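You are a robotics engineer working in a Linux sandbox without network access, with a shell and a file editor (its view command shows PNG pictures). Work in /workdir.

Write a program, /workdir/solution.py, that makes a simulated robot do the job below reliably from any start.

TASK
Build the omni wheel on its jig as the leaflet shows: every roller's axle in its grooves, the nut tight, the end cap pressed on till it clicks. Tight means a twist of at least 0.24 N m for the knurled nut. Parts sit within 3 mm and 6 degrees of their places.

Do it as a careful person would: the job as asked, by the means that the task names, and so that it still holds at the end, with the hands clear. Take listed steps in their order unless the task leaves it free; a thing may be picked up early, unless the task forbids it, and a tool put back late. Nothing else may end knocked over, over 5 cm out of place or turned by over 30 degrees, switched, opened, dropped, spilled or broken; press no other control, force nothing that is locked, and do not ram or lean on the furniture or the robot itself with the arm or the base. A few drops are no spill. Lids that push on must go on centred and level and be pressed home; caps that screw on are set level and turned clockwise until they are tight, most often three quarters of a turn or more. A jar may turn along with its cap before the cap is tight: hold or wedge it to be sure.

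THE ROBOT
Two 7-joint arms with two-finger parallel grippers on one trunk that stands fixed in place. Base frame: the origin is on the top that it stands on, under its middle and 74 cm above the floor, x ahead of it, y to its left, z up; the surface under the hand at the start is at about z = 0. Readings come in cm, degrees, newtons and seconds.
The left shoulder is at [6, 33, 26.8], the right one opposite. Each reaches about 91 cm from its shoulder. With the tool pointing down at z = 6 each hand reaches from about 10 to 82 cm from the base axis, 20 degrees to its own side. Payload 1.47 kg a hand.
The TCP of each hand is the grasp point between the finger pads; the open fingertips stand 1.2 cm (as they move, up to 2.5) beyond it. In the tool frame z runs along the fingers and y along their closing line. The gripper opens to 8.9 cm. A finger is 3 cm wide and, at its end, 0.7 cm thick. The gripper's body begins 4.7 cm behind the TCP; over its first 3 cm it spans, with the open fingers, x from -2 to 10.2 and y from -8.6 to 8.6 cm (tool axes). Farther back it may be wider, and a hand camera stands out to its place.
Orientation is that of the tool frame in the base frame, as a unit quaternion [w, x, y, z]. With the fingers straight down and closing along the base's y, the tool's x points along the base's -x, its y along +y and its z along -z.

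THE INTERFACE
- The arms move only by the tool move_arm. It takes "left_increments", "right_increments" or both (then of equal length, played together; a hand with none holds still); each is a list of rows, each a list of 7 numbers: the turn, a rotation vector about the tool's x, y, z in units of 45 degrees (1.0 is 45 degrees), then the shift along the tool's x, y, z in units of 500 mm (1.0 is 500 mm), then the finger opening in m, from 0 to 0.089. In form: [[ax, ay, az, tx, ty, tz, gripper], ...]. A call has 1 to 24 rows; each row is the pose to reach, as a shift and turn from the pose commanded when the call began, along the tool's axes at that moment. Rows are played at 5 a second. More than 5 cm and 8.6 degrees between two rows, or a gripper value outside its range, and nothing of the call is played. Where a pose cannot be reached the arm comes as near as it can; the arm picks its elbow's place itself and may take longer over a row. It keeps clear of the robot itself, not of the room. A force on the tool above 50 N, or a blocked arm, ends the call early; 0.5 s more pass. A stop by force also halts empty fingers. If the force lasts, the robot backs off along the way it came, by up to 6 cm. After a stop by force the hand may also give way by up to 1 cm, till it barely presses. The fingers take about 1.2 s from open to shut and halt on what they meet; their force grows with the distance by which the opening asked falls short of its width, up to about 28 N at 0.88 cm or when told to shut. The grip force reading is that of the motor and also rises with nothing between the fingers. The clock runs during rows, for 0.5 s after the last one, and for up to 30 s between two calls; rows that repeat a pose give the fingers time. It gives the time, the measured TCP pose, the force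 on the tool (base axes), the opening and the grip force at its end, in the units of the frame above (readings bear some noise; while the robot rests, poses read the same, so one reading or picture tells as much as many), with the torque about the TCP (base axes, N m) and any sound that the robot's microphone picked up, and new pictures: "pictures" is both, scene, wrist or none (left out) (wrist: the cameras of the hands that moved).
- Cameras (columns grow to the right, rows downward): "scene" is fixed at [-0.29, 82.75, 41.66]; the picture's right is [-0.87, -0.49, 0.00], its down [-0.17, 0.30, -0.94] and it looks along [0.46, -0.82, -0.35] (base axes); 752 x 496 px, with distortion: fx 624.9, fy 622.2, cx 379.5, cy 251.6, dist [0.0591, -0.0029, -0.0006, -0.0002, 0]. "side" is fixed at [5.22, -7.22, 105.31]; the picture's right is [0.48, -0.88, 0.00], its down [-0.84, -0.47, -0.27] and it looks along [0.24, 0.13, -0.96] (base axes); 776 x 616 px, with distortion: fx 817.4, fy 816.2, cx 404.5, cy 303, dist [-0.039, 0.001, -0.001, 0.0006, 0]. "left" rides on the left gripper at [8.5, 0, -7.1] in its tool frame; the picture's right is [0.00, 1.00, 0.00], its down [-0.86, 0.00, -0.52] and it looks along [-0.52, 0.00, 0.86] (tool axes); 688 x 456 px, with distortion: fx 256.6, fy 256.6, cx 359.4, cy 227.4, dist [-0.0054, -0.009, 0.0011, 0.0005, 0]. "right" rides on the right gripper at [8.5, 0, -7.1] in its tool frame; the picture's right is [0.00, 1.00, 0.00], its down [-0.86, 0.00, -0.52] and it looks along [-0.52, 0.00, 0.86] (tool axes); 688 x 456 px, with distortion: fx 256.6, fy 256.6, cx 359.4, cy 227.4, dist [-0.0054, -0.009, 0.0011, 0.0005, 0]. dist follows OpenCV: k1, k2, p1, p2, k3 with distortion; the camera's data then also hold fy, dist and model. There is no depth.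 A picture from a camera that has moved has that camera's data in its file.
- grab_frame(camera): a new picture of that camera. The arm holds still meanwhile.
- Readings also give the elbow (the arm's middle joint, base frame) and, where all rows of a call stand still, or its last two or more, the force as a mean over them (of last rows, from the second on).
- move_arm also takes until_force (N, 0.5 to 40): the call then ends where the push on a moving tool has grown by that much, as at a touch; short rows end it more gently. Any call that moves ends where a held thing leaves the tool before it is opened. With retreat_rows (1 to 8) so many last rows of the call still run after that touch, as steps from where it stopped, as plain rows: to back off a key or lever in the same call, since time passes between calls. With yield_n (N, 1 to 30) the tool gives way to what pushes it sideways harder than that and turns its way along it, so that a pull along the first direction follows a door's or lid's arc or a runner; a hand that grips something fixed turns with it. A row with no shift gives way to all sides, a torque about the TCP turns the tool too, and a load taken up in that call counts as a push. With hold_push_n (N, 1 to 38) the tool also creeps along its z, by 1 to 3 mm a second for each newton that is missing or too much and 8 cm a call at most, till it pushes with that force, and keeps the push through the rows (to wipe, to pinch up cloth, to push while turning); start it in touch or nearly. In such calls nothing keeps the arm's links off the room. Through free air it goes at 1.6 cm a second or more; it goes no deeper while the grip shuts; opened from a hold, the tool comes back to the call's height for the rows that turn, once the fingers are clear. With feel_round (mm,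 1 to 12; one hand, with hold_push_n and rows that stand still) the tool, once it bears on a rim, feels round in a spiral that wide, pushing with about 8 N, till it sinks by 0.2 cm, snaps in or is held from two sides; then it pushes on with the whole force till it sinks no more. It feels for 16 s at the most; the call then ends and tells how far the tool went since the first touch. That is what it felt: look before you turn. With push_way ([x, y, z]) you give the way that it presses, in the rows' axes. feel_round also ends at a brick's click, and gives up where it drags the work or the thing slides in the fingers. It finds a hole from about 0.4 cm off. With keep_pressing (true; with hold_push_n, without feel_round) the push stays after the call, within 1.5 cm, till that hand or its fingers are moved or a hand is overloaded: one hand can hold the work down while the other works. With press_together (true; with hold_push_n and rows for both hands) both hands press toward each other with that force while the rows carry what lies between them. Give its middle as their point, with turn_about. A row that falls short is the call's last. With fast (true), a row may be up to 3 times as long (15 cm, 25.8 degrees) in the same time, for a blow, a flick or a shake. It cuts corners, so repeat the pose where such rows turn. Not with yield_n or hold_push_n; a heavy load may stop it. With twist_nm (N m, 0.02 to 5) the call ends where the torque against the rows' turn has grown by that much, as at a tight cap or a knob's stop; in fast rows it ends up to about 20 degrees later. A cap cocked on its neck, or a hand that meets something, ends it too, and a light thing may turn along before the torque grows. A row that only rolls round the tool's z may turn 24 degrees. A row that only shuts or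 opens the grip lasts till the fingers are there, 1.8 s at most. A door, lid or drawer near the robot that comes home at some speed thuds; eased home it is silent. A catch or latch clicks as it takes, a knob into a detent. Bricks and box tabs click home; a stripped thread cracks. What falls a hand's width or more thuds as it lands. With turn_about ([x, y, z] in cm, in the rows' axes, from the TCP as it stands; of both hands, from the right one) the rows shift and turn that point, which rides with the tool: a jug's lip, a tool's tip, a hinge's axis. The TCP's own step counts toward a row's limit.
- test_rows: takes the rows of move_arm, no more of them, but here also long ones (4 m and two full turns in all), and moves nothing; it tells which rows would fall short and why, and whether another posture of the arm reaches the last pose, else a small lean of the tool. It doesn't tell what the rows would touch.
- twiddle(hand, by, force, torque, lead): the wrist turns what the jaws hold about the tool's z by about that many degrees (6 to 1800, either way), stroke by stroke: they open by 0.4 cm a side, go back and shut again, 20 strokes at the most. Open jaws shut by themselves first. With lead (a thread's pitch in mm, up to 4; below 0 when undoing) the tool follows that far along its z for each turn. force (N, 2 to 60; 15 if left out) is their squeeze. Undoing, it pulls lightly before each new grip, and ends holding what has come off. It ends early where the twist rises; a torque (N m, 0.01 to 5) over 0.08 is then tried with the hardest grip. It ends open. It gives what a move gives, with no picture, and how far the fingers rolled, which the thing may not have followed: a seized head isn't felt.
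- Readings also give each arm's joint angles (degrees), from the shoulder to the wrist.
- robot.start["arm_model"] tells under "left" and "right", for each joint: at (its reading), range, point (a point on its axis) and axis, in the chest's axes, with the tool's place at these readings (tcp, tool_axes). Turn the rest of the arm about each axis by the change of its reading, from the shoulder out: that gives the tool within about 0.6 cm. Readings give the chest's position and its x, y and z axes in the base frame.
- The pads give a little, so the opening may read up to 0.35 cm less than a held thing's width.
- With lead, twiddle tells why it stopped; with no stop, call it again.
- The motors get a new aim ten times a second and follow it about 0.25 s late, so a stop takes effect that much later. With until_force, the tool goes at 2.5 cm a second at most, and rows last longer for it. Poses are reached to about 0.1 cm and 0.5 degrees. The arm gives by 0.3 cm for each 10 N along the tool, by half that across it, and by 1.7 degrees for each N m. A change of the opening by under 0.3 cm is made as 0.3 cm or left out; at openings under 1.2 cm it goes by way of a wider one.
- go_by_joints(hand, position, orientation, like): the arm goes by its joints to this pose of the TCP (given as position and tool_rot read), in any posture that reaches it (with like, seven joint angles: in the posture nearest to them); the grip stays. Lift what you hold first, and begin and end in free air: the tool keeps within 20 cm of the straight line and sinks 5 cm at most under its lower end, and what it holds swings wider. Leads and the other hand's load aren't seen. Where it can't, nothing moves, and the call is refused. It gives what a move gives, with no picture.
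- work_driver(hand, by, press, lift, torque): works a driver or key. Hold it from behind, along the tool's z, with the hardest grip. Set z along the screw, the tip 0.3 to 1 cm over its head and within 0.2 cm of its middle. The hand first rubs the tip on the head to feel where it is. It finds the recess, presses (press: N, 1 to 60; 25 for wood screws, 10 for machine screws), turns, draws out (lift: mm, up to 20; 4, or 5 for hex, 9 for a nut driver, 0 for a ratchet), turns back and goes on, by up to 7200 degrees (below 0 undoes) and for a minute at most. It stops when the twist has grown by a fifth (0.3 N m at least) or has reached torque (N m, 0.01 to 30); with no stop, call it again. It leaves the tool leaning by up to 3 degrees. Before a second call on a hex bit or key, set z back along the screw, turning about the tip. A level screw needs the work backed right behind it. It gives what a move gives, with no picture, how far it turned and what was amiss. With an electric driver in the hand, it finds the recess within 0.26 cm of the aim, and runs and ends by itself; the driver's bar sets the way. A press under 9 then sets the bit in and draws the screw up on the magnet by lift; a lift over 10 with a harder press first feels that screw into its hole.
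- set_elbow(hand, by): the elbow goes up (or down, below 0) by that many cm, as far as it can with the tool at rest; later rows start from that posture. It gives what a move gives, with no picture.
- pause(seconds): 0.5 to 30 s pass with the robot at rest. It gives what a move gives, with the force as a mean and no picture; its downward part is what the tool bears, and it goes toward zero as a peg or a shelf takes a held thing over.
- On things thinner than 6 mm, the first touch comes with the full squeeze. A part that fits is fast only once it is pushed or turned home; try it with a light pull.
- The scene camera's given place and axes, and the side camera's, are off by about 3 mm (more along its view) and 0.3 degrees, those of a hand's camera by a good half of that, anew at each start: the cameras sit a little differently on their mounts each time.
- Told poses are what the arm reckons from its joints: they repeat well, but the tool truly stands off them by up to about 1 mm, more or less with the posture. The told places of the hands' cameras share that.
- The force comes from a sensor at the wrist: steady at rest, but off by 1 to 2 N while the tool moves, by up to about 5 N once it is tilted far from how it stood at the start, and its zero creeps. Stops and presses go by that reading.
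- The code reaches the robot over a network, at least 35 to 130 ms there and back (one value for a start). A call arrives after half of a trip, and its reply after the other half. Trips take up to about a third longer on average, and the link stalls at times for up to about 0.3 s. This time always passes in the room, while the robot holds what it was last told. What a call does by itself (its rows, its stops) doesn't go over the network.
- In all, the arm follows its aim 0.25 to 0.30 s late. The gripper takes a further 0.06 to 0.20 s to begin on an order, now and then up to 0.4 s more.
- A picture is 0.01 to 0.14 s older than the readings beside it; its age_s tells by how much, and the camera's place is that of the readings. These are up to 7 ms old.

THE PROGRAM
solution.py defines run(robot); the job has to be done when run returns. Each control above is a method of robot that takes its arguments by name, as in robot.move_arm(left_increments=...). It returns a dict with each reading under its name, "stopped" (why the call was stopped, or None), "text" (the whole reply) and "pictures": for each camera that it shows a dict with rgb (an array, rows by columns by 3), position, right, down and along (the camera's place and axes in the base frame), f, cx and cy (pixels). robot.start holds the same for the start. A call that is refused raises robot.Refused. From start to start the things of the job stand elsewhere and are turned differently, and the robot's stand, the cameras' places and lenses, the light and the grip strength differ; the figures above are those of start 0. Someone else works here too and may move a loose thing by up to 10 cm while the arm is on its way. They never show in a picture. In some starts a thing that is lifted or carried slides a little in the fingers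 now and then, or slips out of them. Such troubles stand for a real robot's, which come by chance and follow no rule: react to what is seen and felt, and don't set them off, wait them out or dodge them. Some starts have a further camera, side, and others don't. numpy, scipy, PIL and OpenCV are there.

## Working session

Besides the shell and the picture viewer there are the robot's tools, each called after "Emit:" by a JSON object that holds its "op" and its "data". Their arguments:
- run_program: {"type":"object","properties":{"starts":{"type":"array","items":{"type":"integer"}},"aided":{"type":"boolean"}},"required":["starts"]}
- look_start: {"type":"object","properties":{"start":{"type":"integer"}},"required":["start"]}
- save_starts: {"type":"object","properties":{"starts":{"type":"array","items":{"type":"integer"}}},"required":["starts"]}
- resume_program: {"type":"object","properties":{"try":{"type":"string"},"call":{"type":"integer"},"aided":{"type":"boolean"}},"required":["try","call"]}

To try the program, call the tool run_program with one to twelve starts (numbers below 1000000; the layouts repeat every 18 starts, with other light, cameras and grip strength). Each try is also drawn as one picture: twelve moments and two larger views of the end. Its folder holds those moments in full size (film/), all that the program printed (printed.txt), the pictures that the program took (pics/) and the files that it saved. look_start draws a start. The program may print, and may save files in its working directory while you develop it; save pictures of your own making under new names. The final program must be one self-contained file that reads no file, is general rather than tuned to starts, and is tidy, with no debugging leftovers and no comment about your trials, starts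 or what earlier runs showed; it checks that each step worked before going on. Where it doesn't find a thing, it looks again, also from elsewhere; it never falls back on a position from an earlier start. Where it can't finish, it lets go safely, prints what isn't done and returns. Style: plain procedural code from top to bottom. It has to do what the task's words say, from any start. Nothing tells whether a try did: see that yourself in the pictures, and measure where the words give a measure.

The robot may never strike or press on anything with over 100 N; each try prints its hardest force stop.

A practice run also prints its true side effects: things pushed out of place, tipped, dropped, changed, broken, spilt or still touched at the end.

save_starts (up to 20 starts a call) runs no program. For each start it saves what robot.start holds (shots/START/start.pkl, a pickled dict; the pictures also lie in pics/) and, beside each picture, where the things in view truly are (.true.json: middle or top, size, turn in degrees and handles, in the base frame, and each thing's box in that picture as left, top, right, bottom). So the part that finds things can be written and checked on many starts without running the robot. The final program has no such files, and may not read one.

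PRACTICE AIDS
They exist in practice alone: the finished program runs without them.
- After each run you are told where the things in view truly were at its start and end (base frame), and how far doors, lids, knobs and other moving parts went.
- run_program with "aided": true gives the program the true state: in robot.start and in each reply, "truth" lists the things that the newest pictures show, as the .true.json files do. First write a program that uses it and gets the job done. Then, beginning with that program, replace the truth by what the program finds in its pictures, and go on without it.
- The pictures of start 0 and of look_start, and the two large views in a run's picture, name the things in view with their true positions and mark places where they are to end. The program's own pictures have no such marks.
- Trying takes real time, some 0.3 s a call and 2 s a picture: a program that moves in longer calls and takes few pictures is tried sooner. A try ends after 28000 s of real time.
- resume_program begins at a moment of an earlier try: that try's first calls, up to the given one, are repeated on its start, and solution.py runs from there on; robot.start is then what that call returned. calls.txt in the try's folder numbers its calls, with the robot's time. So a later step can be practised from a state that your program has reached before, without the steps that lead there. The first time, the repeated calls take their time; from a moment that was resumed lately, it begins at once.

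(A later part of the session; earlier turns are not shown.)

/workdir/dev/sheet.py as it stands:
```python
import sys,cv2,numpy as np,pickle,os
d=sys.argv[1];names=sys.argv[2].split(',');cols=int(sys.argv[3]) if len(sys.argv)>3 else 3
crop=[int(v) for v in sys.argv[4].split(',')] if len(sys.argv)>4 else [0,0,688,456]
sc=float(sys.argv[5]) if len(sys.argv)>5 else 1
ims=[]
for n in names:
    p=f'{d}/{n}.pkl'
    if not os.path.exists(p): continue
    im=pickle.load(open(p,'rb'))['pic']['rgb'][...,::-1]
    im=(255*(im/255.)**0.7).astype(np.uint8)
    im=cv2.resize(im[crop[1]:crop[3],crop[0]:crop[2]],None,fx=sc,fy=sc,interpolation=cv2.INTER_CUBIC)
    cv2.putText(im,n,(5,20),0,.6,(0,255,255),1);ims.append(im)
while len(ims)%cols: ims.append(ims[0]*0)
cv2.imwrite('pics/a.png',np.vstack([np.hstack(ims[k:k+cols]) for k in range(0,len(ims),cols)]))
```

View /workdir/pics/b.png

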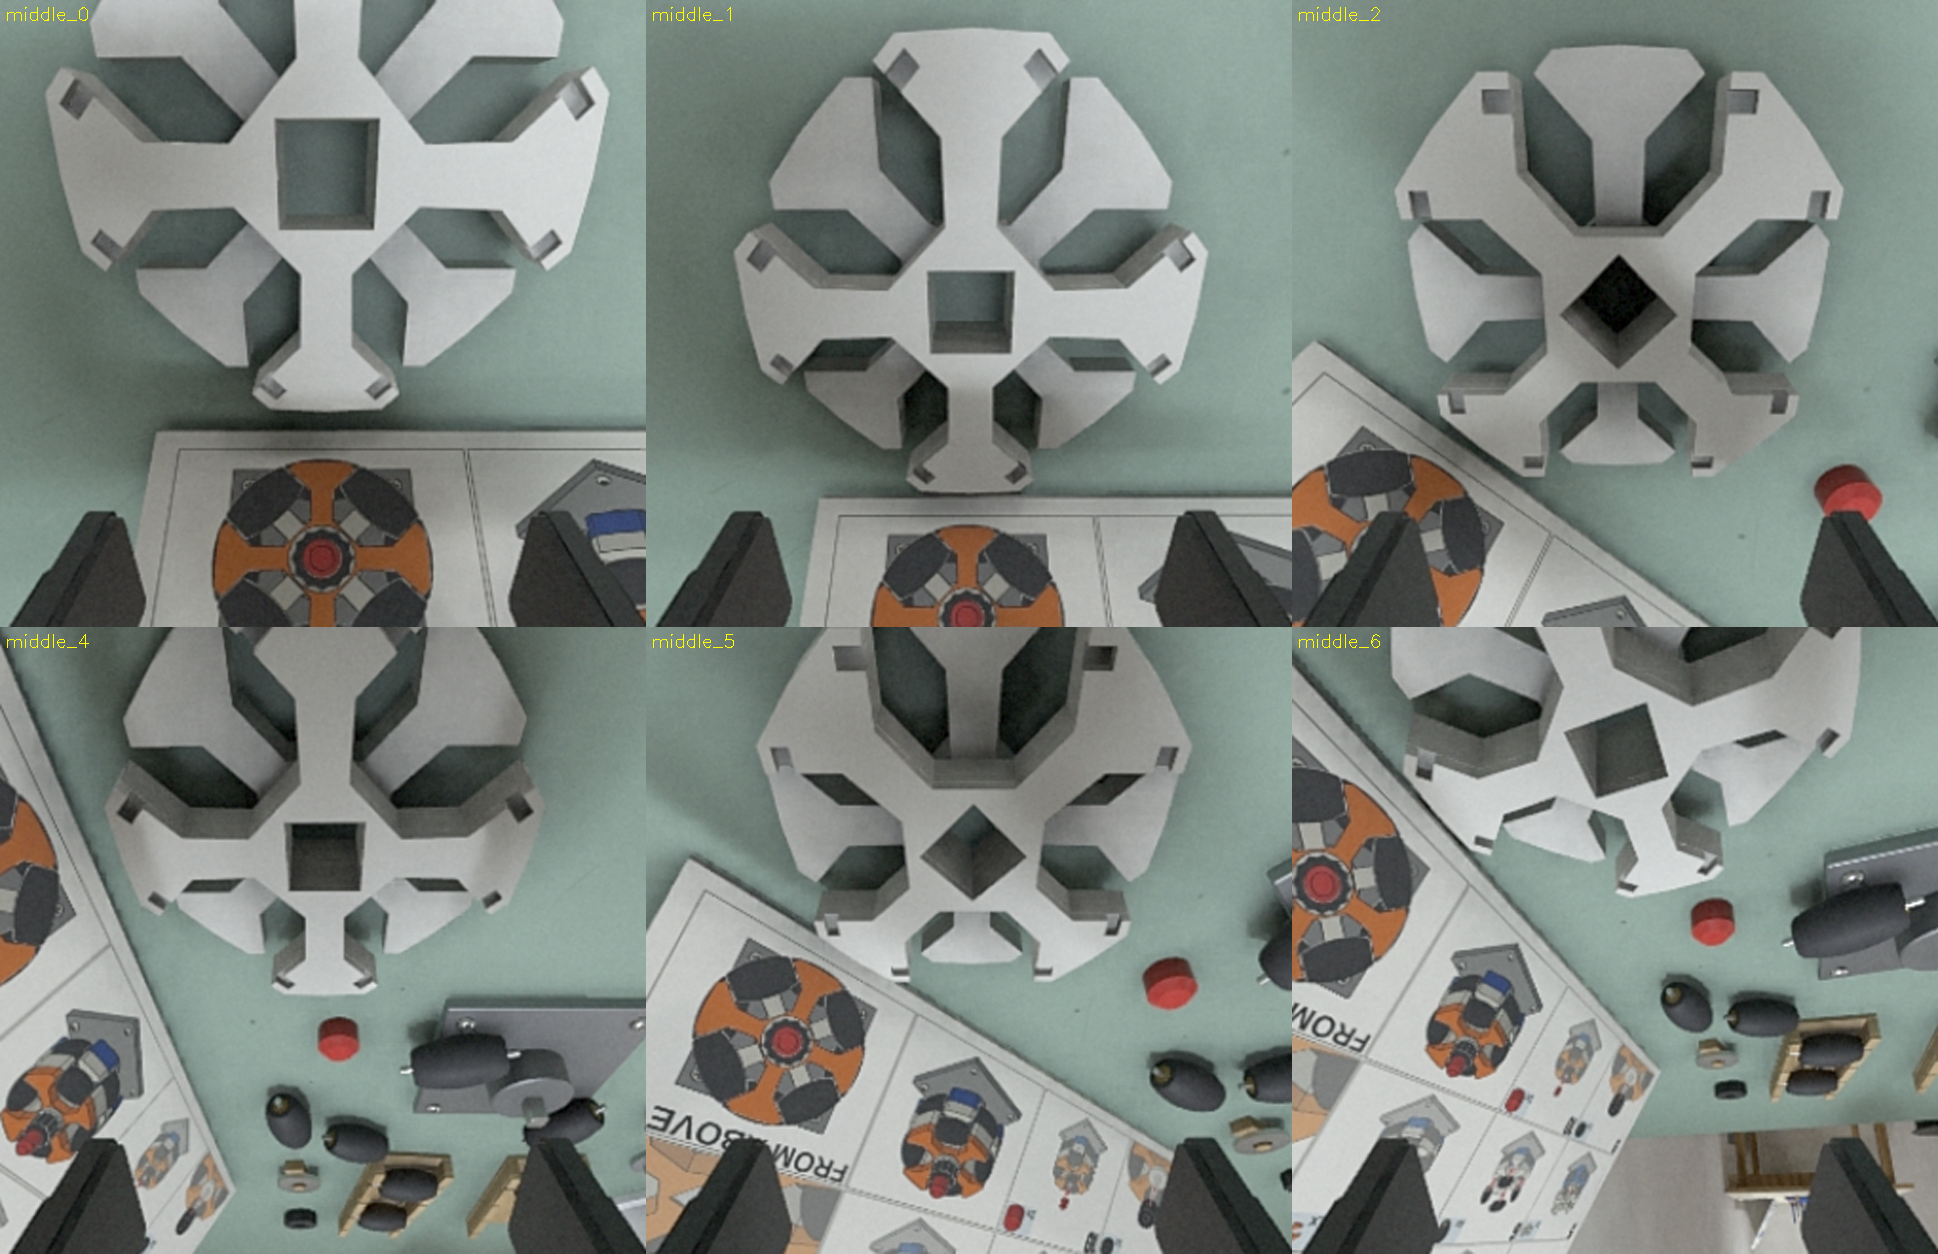

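View /workdir/pics/a.png

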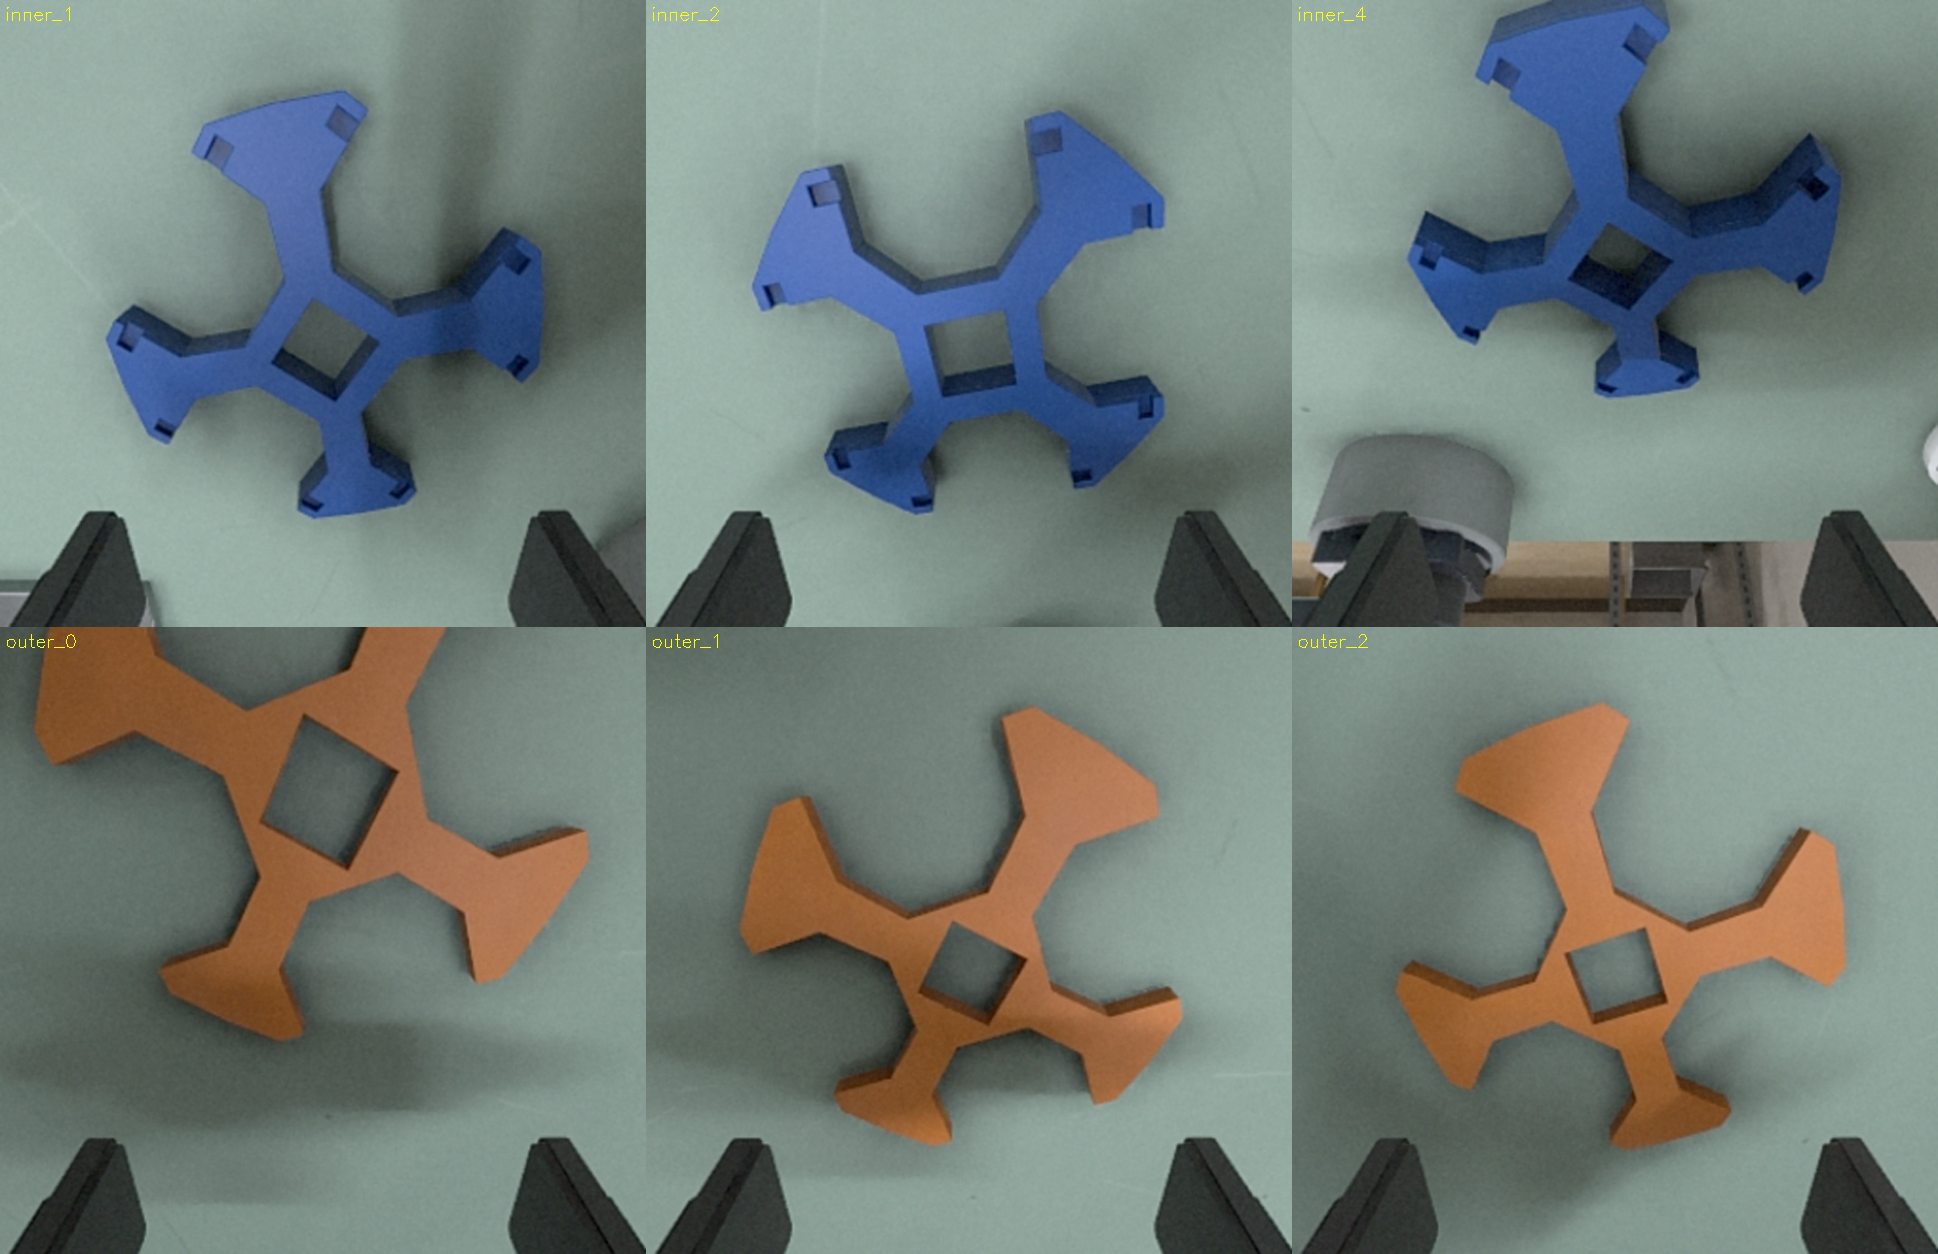

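```bash
cd /workdir; python3 dev/sheet.py runs/004_start2 jig_0,jig_1,jig_2,jig_4,hub_0,hub_2,hub_3,hub_4,jig_5 3 220,0,500,240 2.3; cp pics/a.png pics/b.png;python3 dev/sheet.py runs/004_start2 nut_0,nut_1,nut_2,nut_3,washer_1,washer_2,washer_3,cap_0,cap_2,roller_0,roller_1,roller_2 4 280,20,440,200 3;cp pics/a.png pics/c.png;python3 dev/sheet.py runs/004_start2 grip_00,grip_01,grip_02,grip_03 2
```

```text
(no output)
```

View /workdir/pics/b.png

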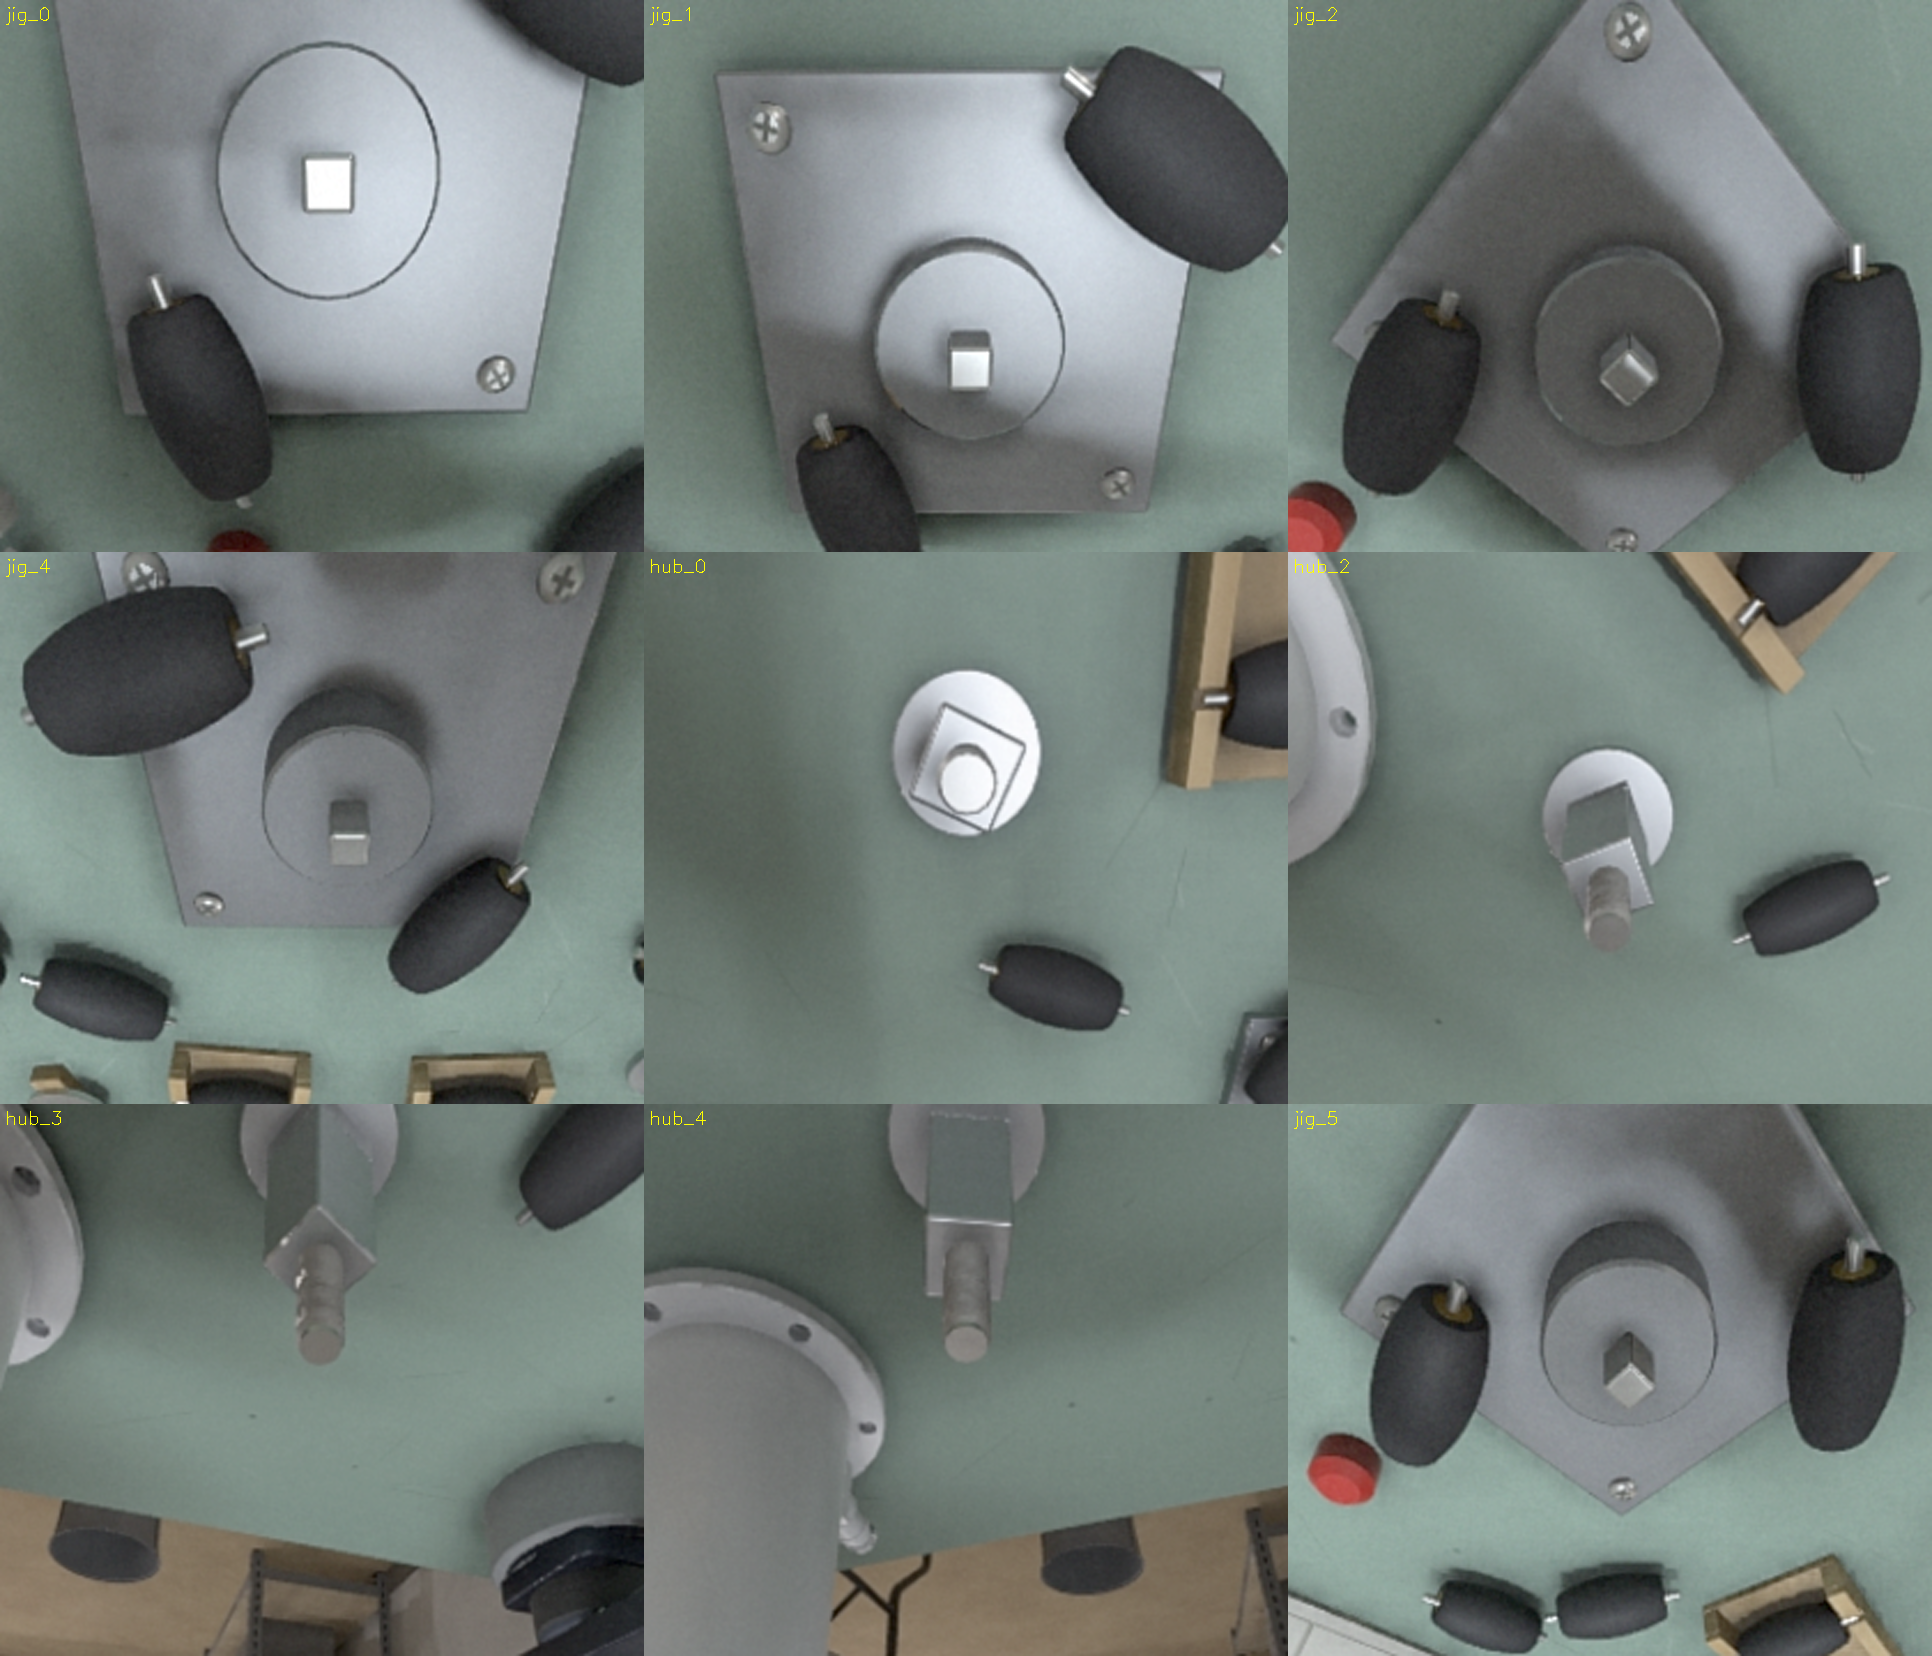

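View /workdir/pics/c.png

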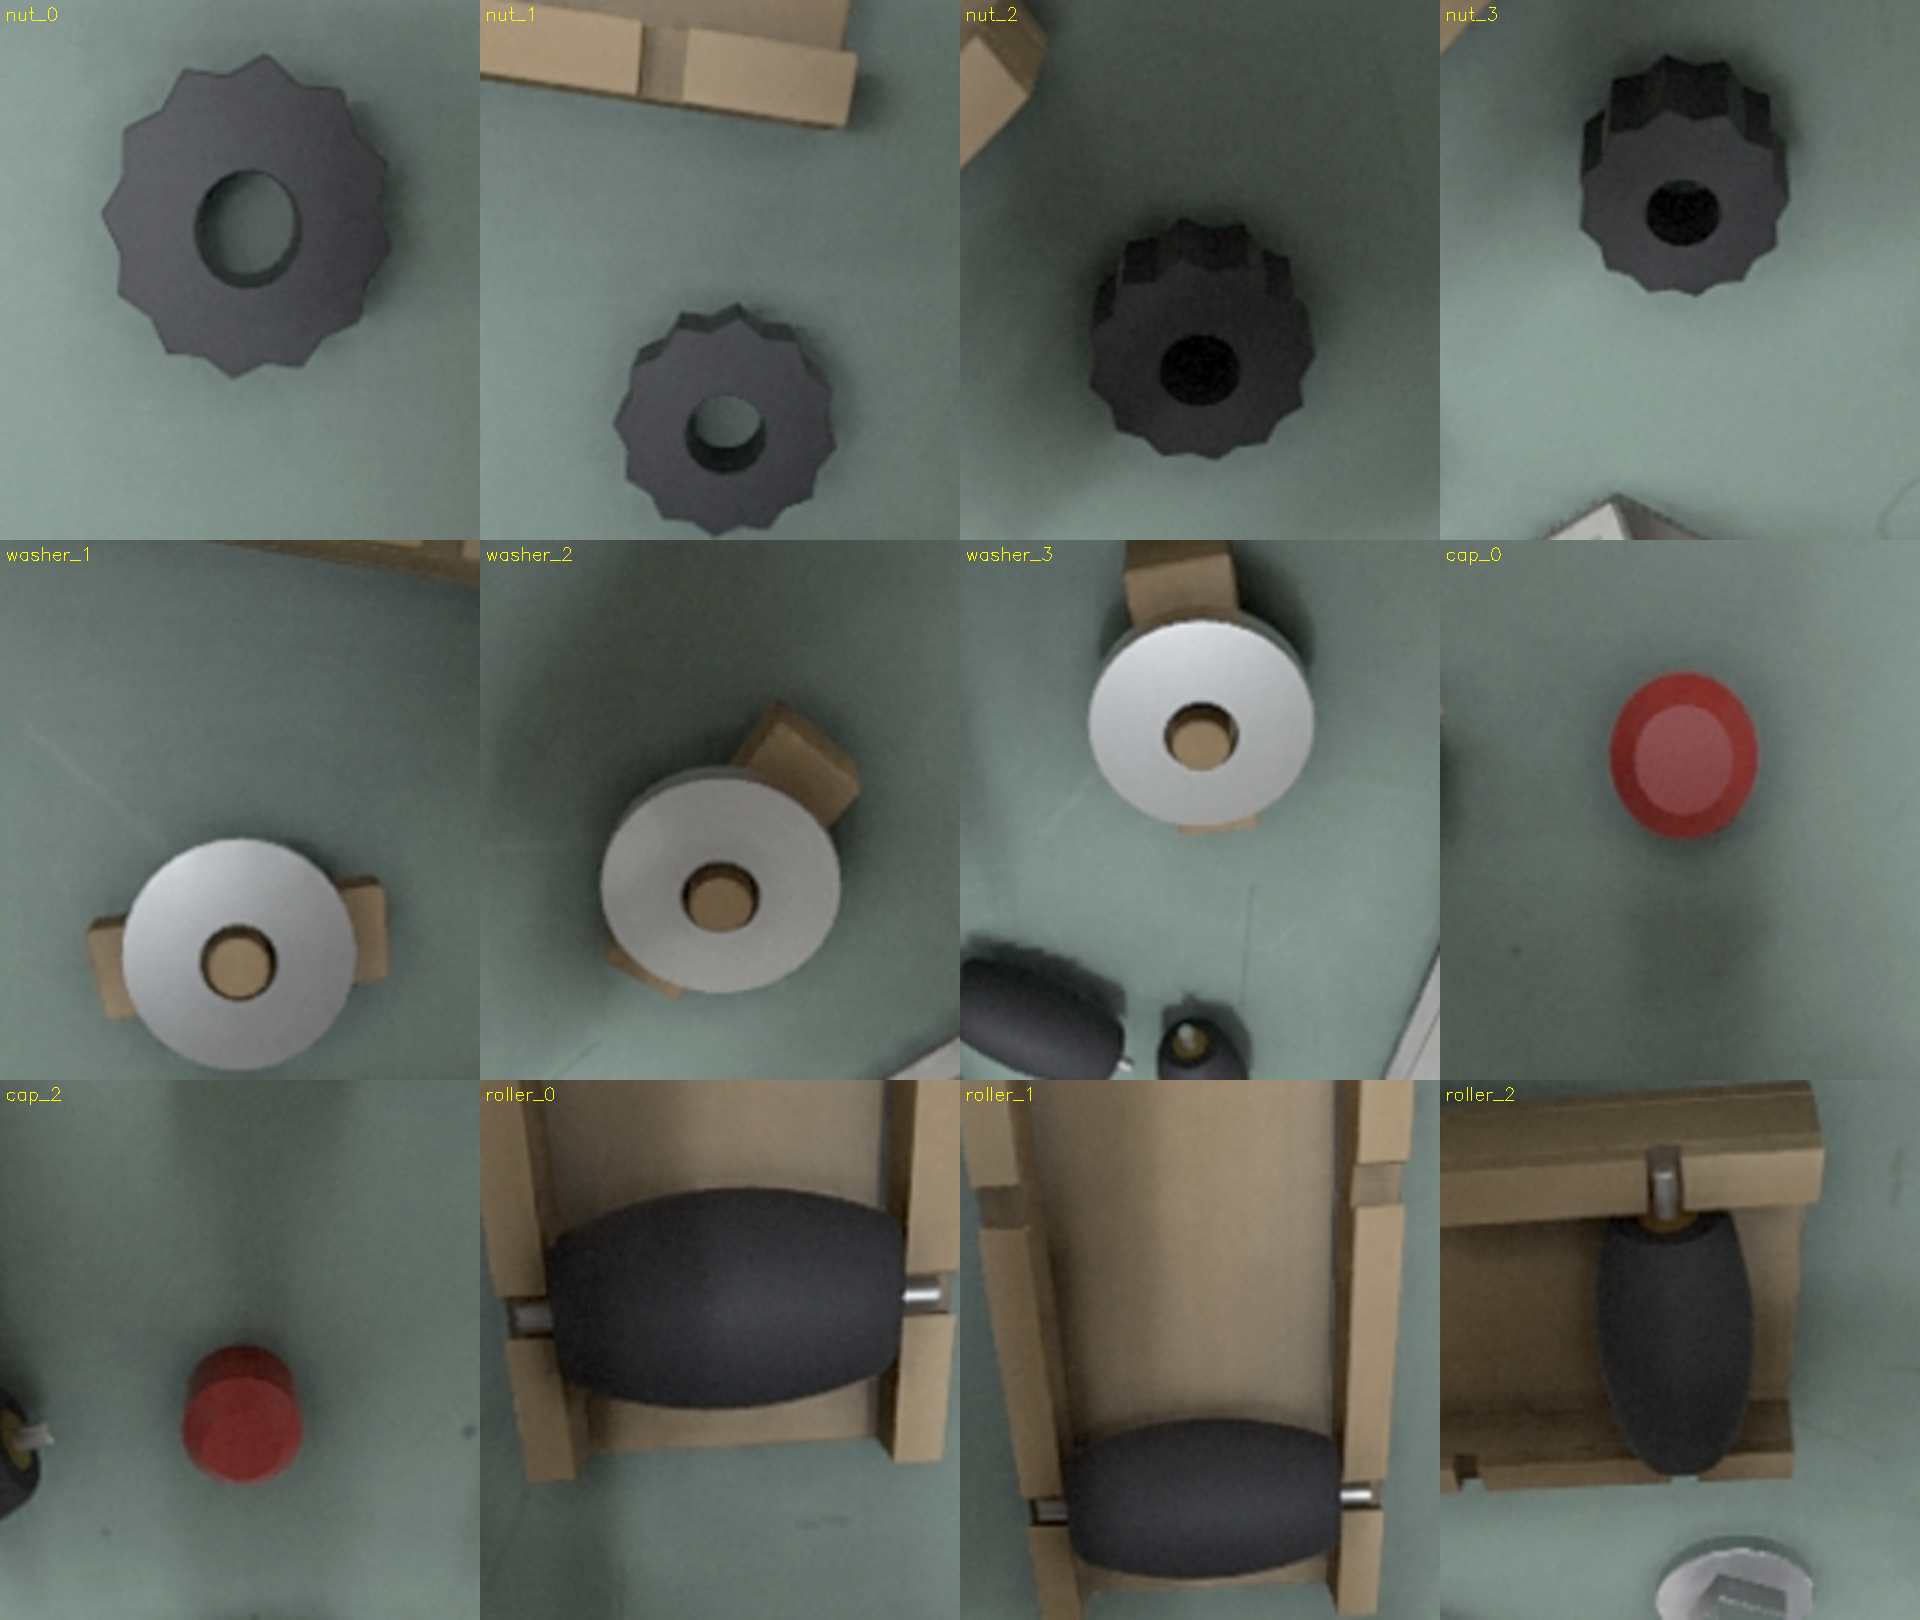

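View /workdir/pics/a.png

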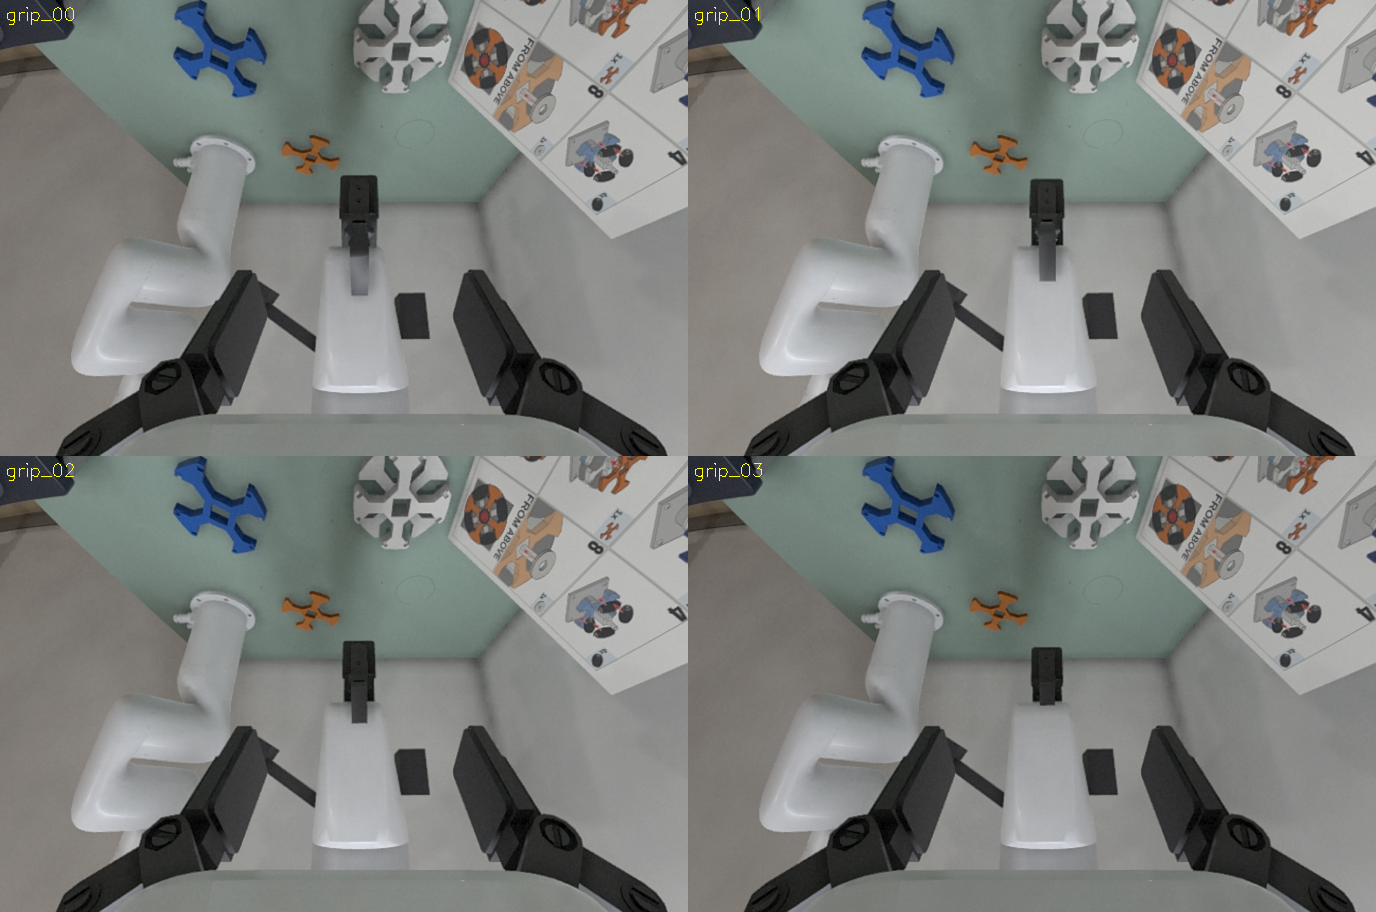

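```bash
cd /workdir; cat > dev/rect.py <<'EOF'
import pickle,numpy as np,cv2,sys
def proj(c,P):
    R=np.array([c['right'],c['down'],c['along']]);X=(P-c['position'])@R.T
    x=X[...,0]/X[...,2];y=X[...,1]/X[...,2];k1,k2,p1,p2,k3=c['dist'];r2=x*x+y*y;d=1+k1*r2+k2*r2*r2
    return np.stack([c['f']*(x*d+2*p1*x*y+p2*(r2+2*x*x))+c['cx'],c['fy']*(y*d+p1*(r2+2*y*y)+2*p2*x*y)+c['cy']],-1)
def rect(c,o,ex,ey,half,n=900,grid=1.0,gam=0.7):
    a=np.linspace(-half,half,n);U,V=np.meshgrid(a,-a)
    uv=proj(c,np.array(o)+U[...,None]*np.array(ex)+V[...,None]*np.array(ey)).astype(np.float32)
    im=cv2.remap(c['rgb'][...,::-1].copy(),uv[...,0],uv[...,1],cv2.INTER_CUBIC);im=(255*(im/255.)**gam).astype(np.uint8)
    ov=im.copy()
    for g in np.arange(-int(half/grid),int(half/grid)+1)*grid:
        k=int(round((g+half)/(2*half)*(n-1)));cv2.line(ov,(k,0),(k,n),(0,255,255));cv2.line(ov,(0,k),(n,k),(0,255,255))
        cv2.putText(im,'%g'%g,(k+2,12),0,.45,(0,0,255));cv2.putText(im,'%g'%-g,(2,k-2),0,.45,(0,0,255))
    return cv2.addWeighted(im,.7,ov,.3,0)
def top(f,o,yaw,half,n=900,grid=1.0):
    c=pickle.load(open(f,'rb'))['pic'];a=np.radians(yaw)
    return rect(c,o,[np.cos(a),np.sin(a),0],[-np.sin(a),np.cos(a),0],half,n,grid)
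if __name__=='__main__':
    d='runs/004_start2/'
    ims=[top(d+'middle_1.pkl',[40.5,-9.5,2.9],0,7),top(d+'inner_2.pkl',[16,-11,1.7],-34+45,7),top(d+'outer_1.pkl',[24.8,-33.1,.9],-27,7),top(d+'jig_1.pkl',[29.5,5.5,.8],0,7)]
    cv2.imwrite('pics/a.png',np.vstack([np.hstack(ims[:2]),np.hstack(ims[2:])]))
EOF
python3 dev/rect.py
```

```text
(no output)
```

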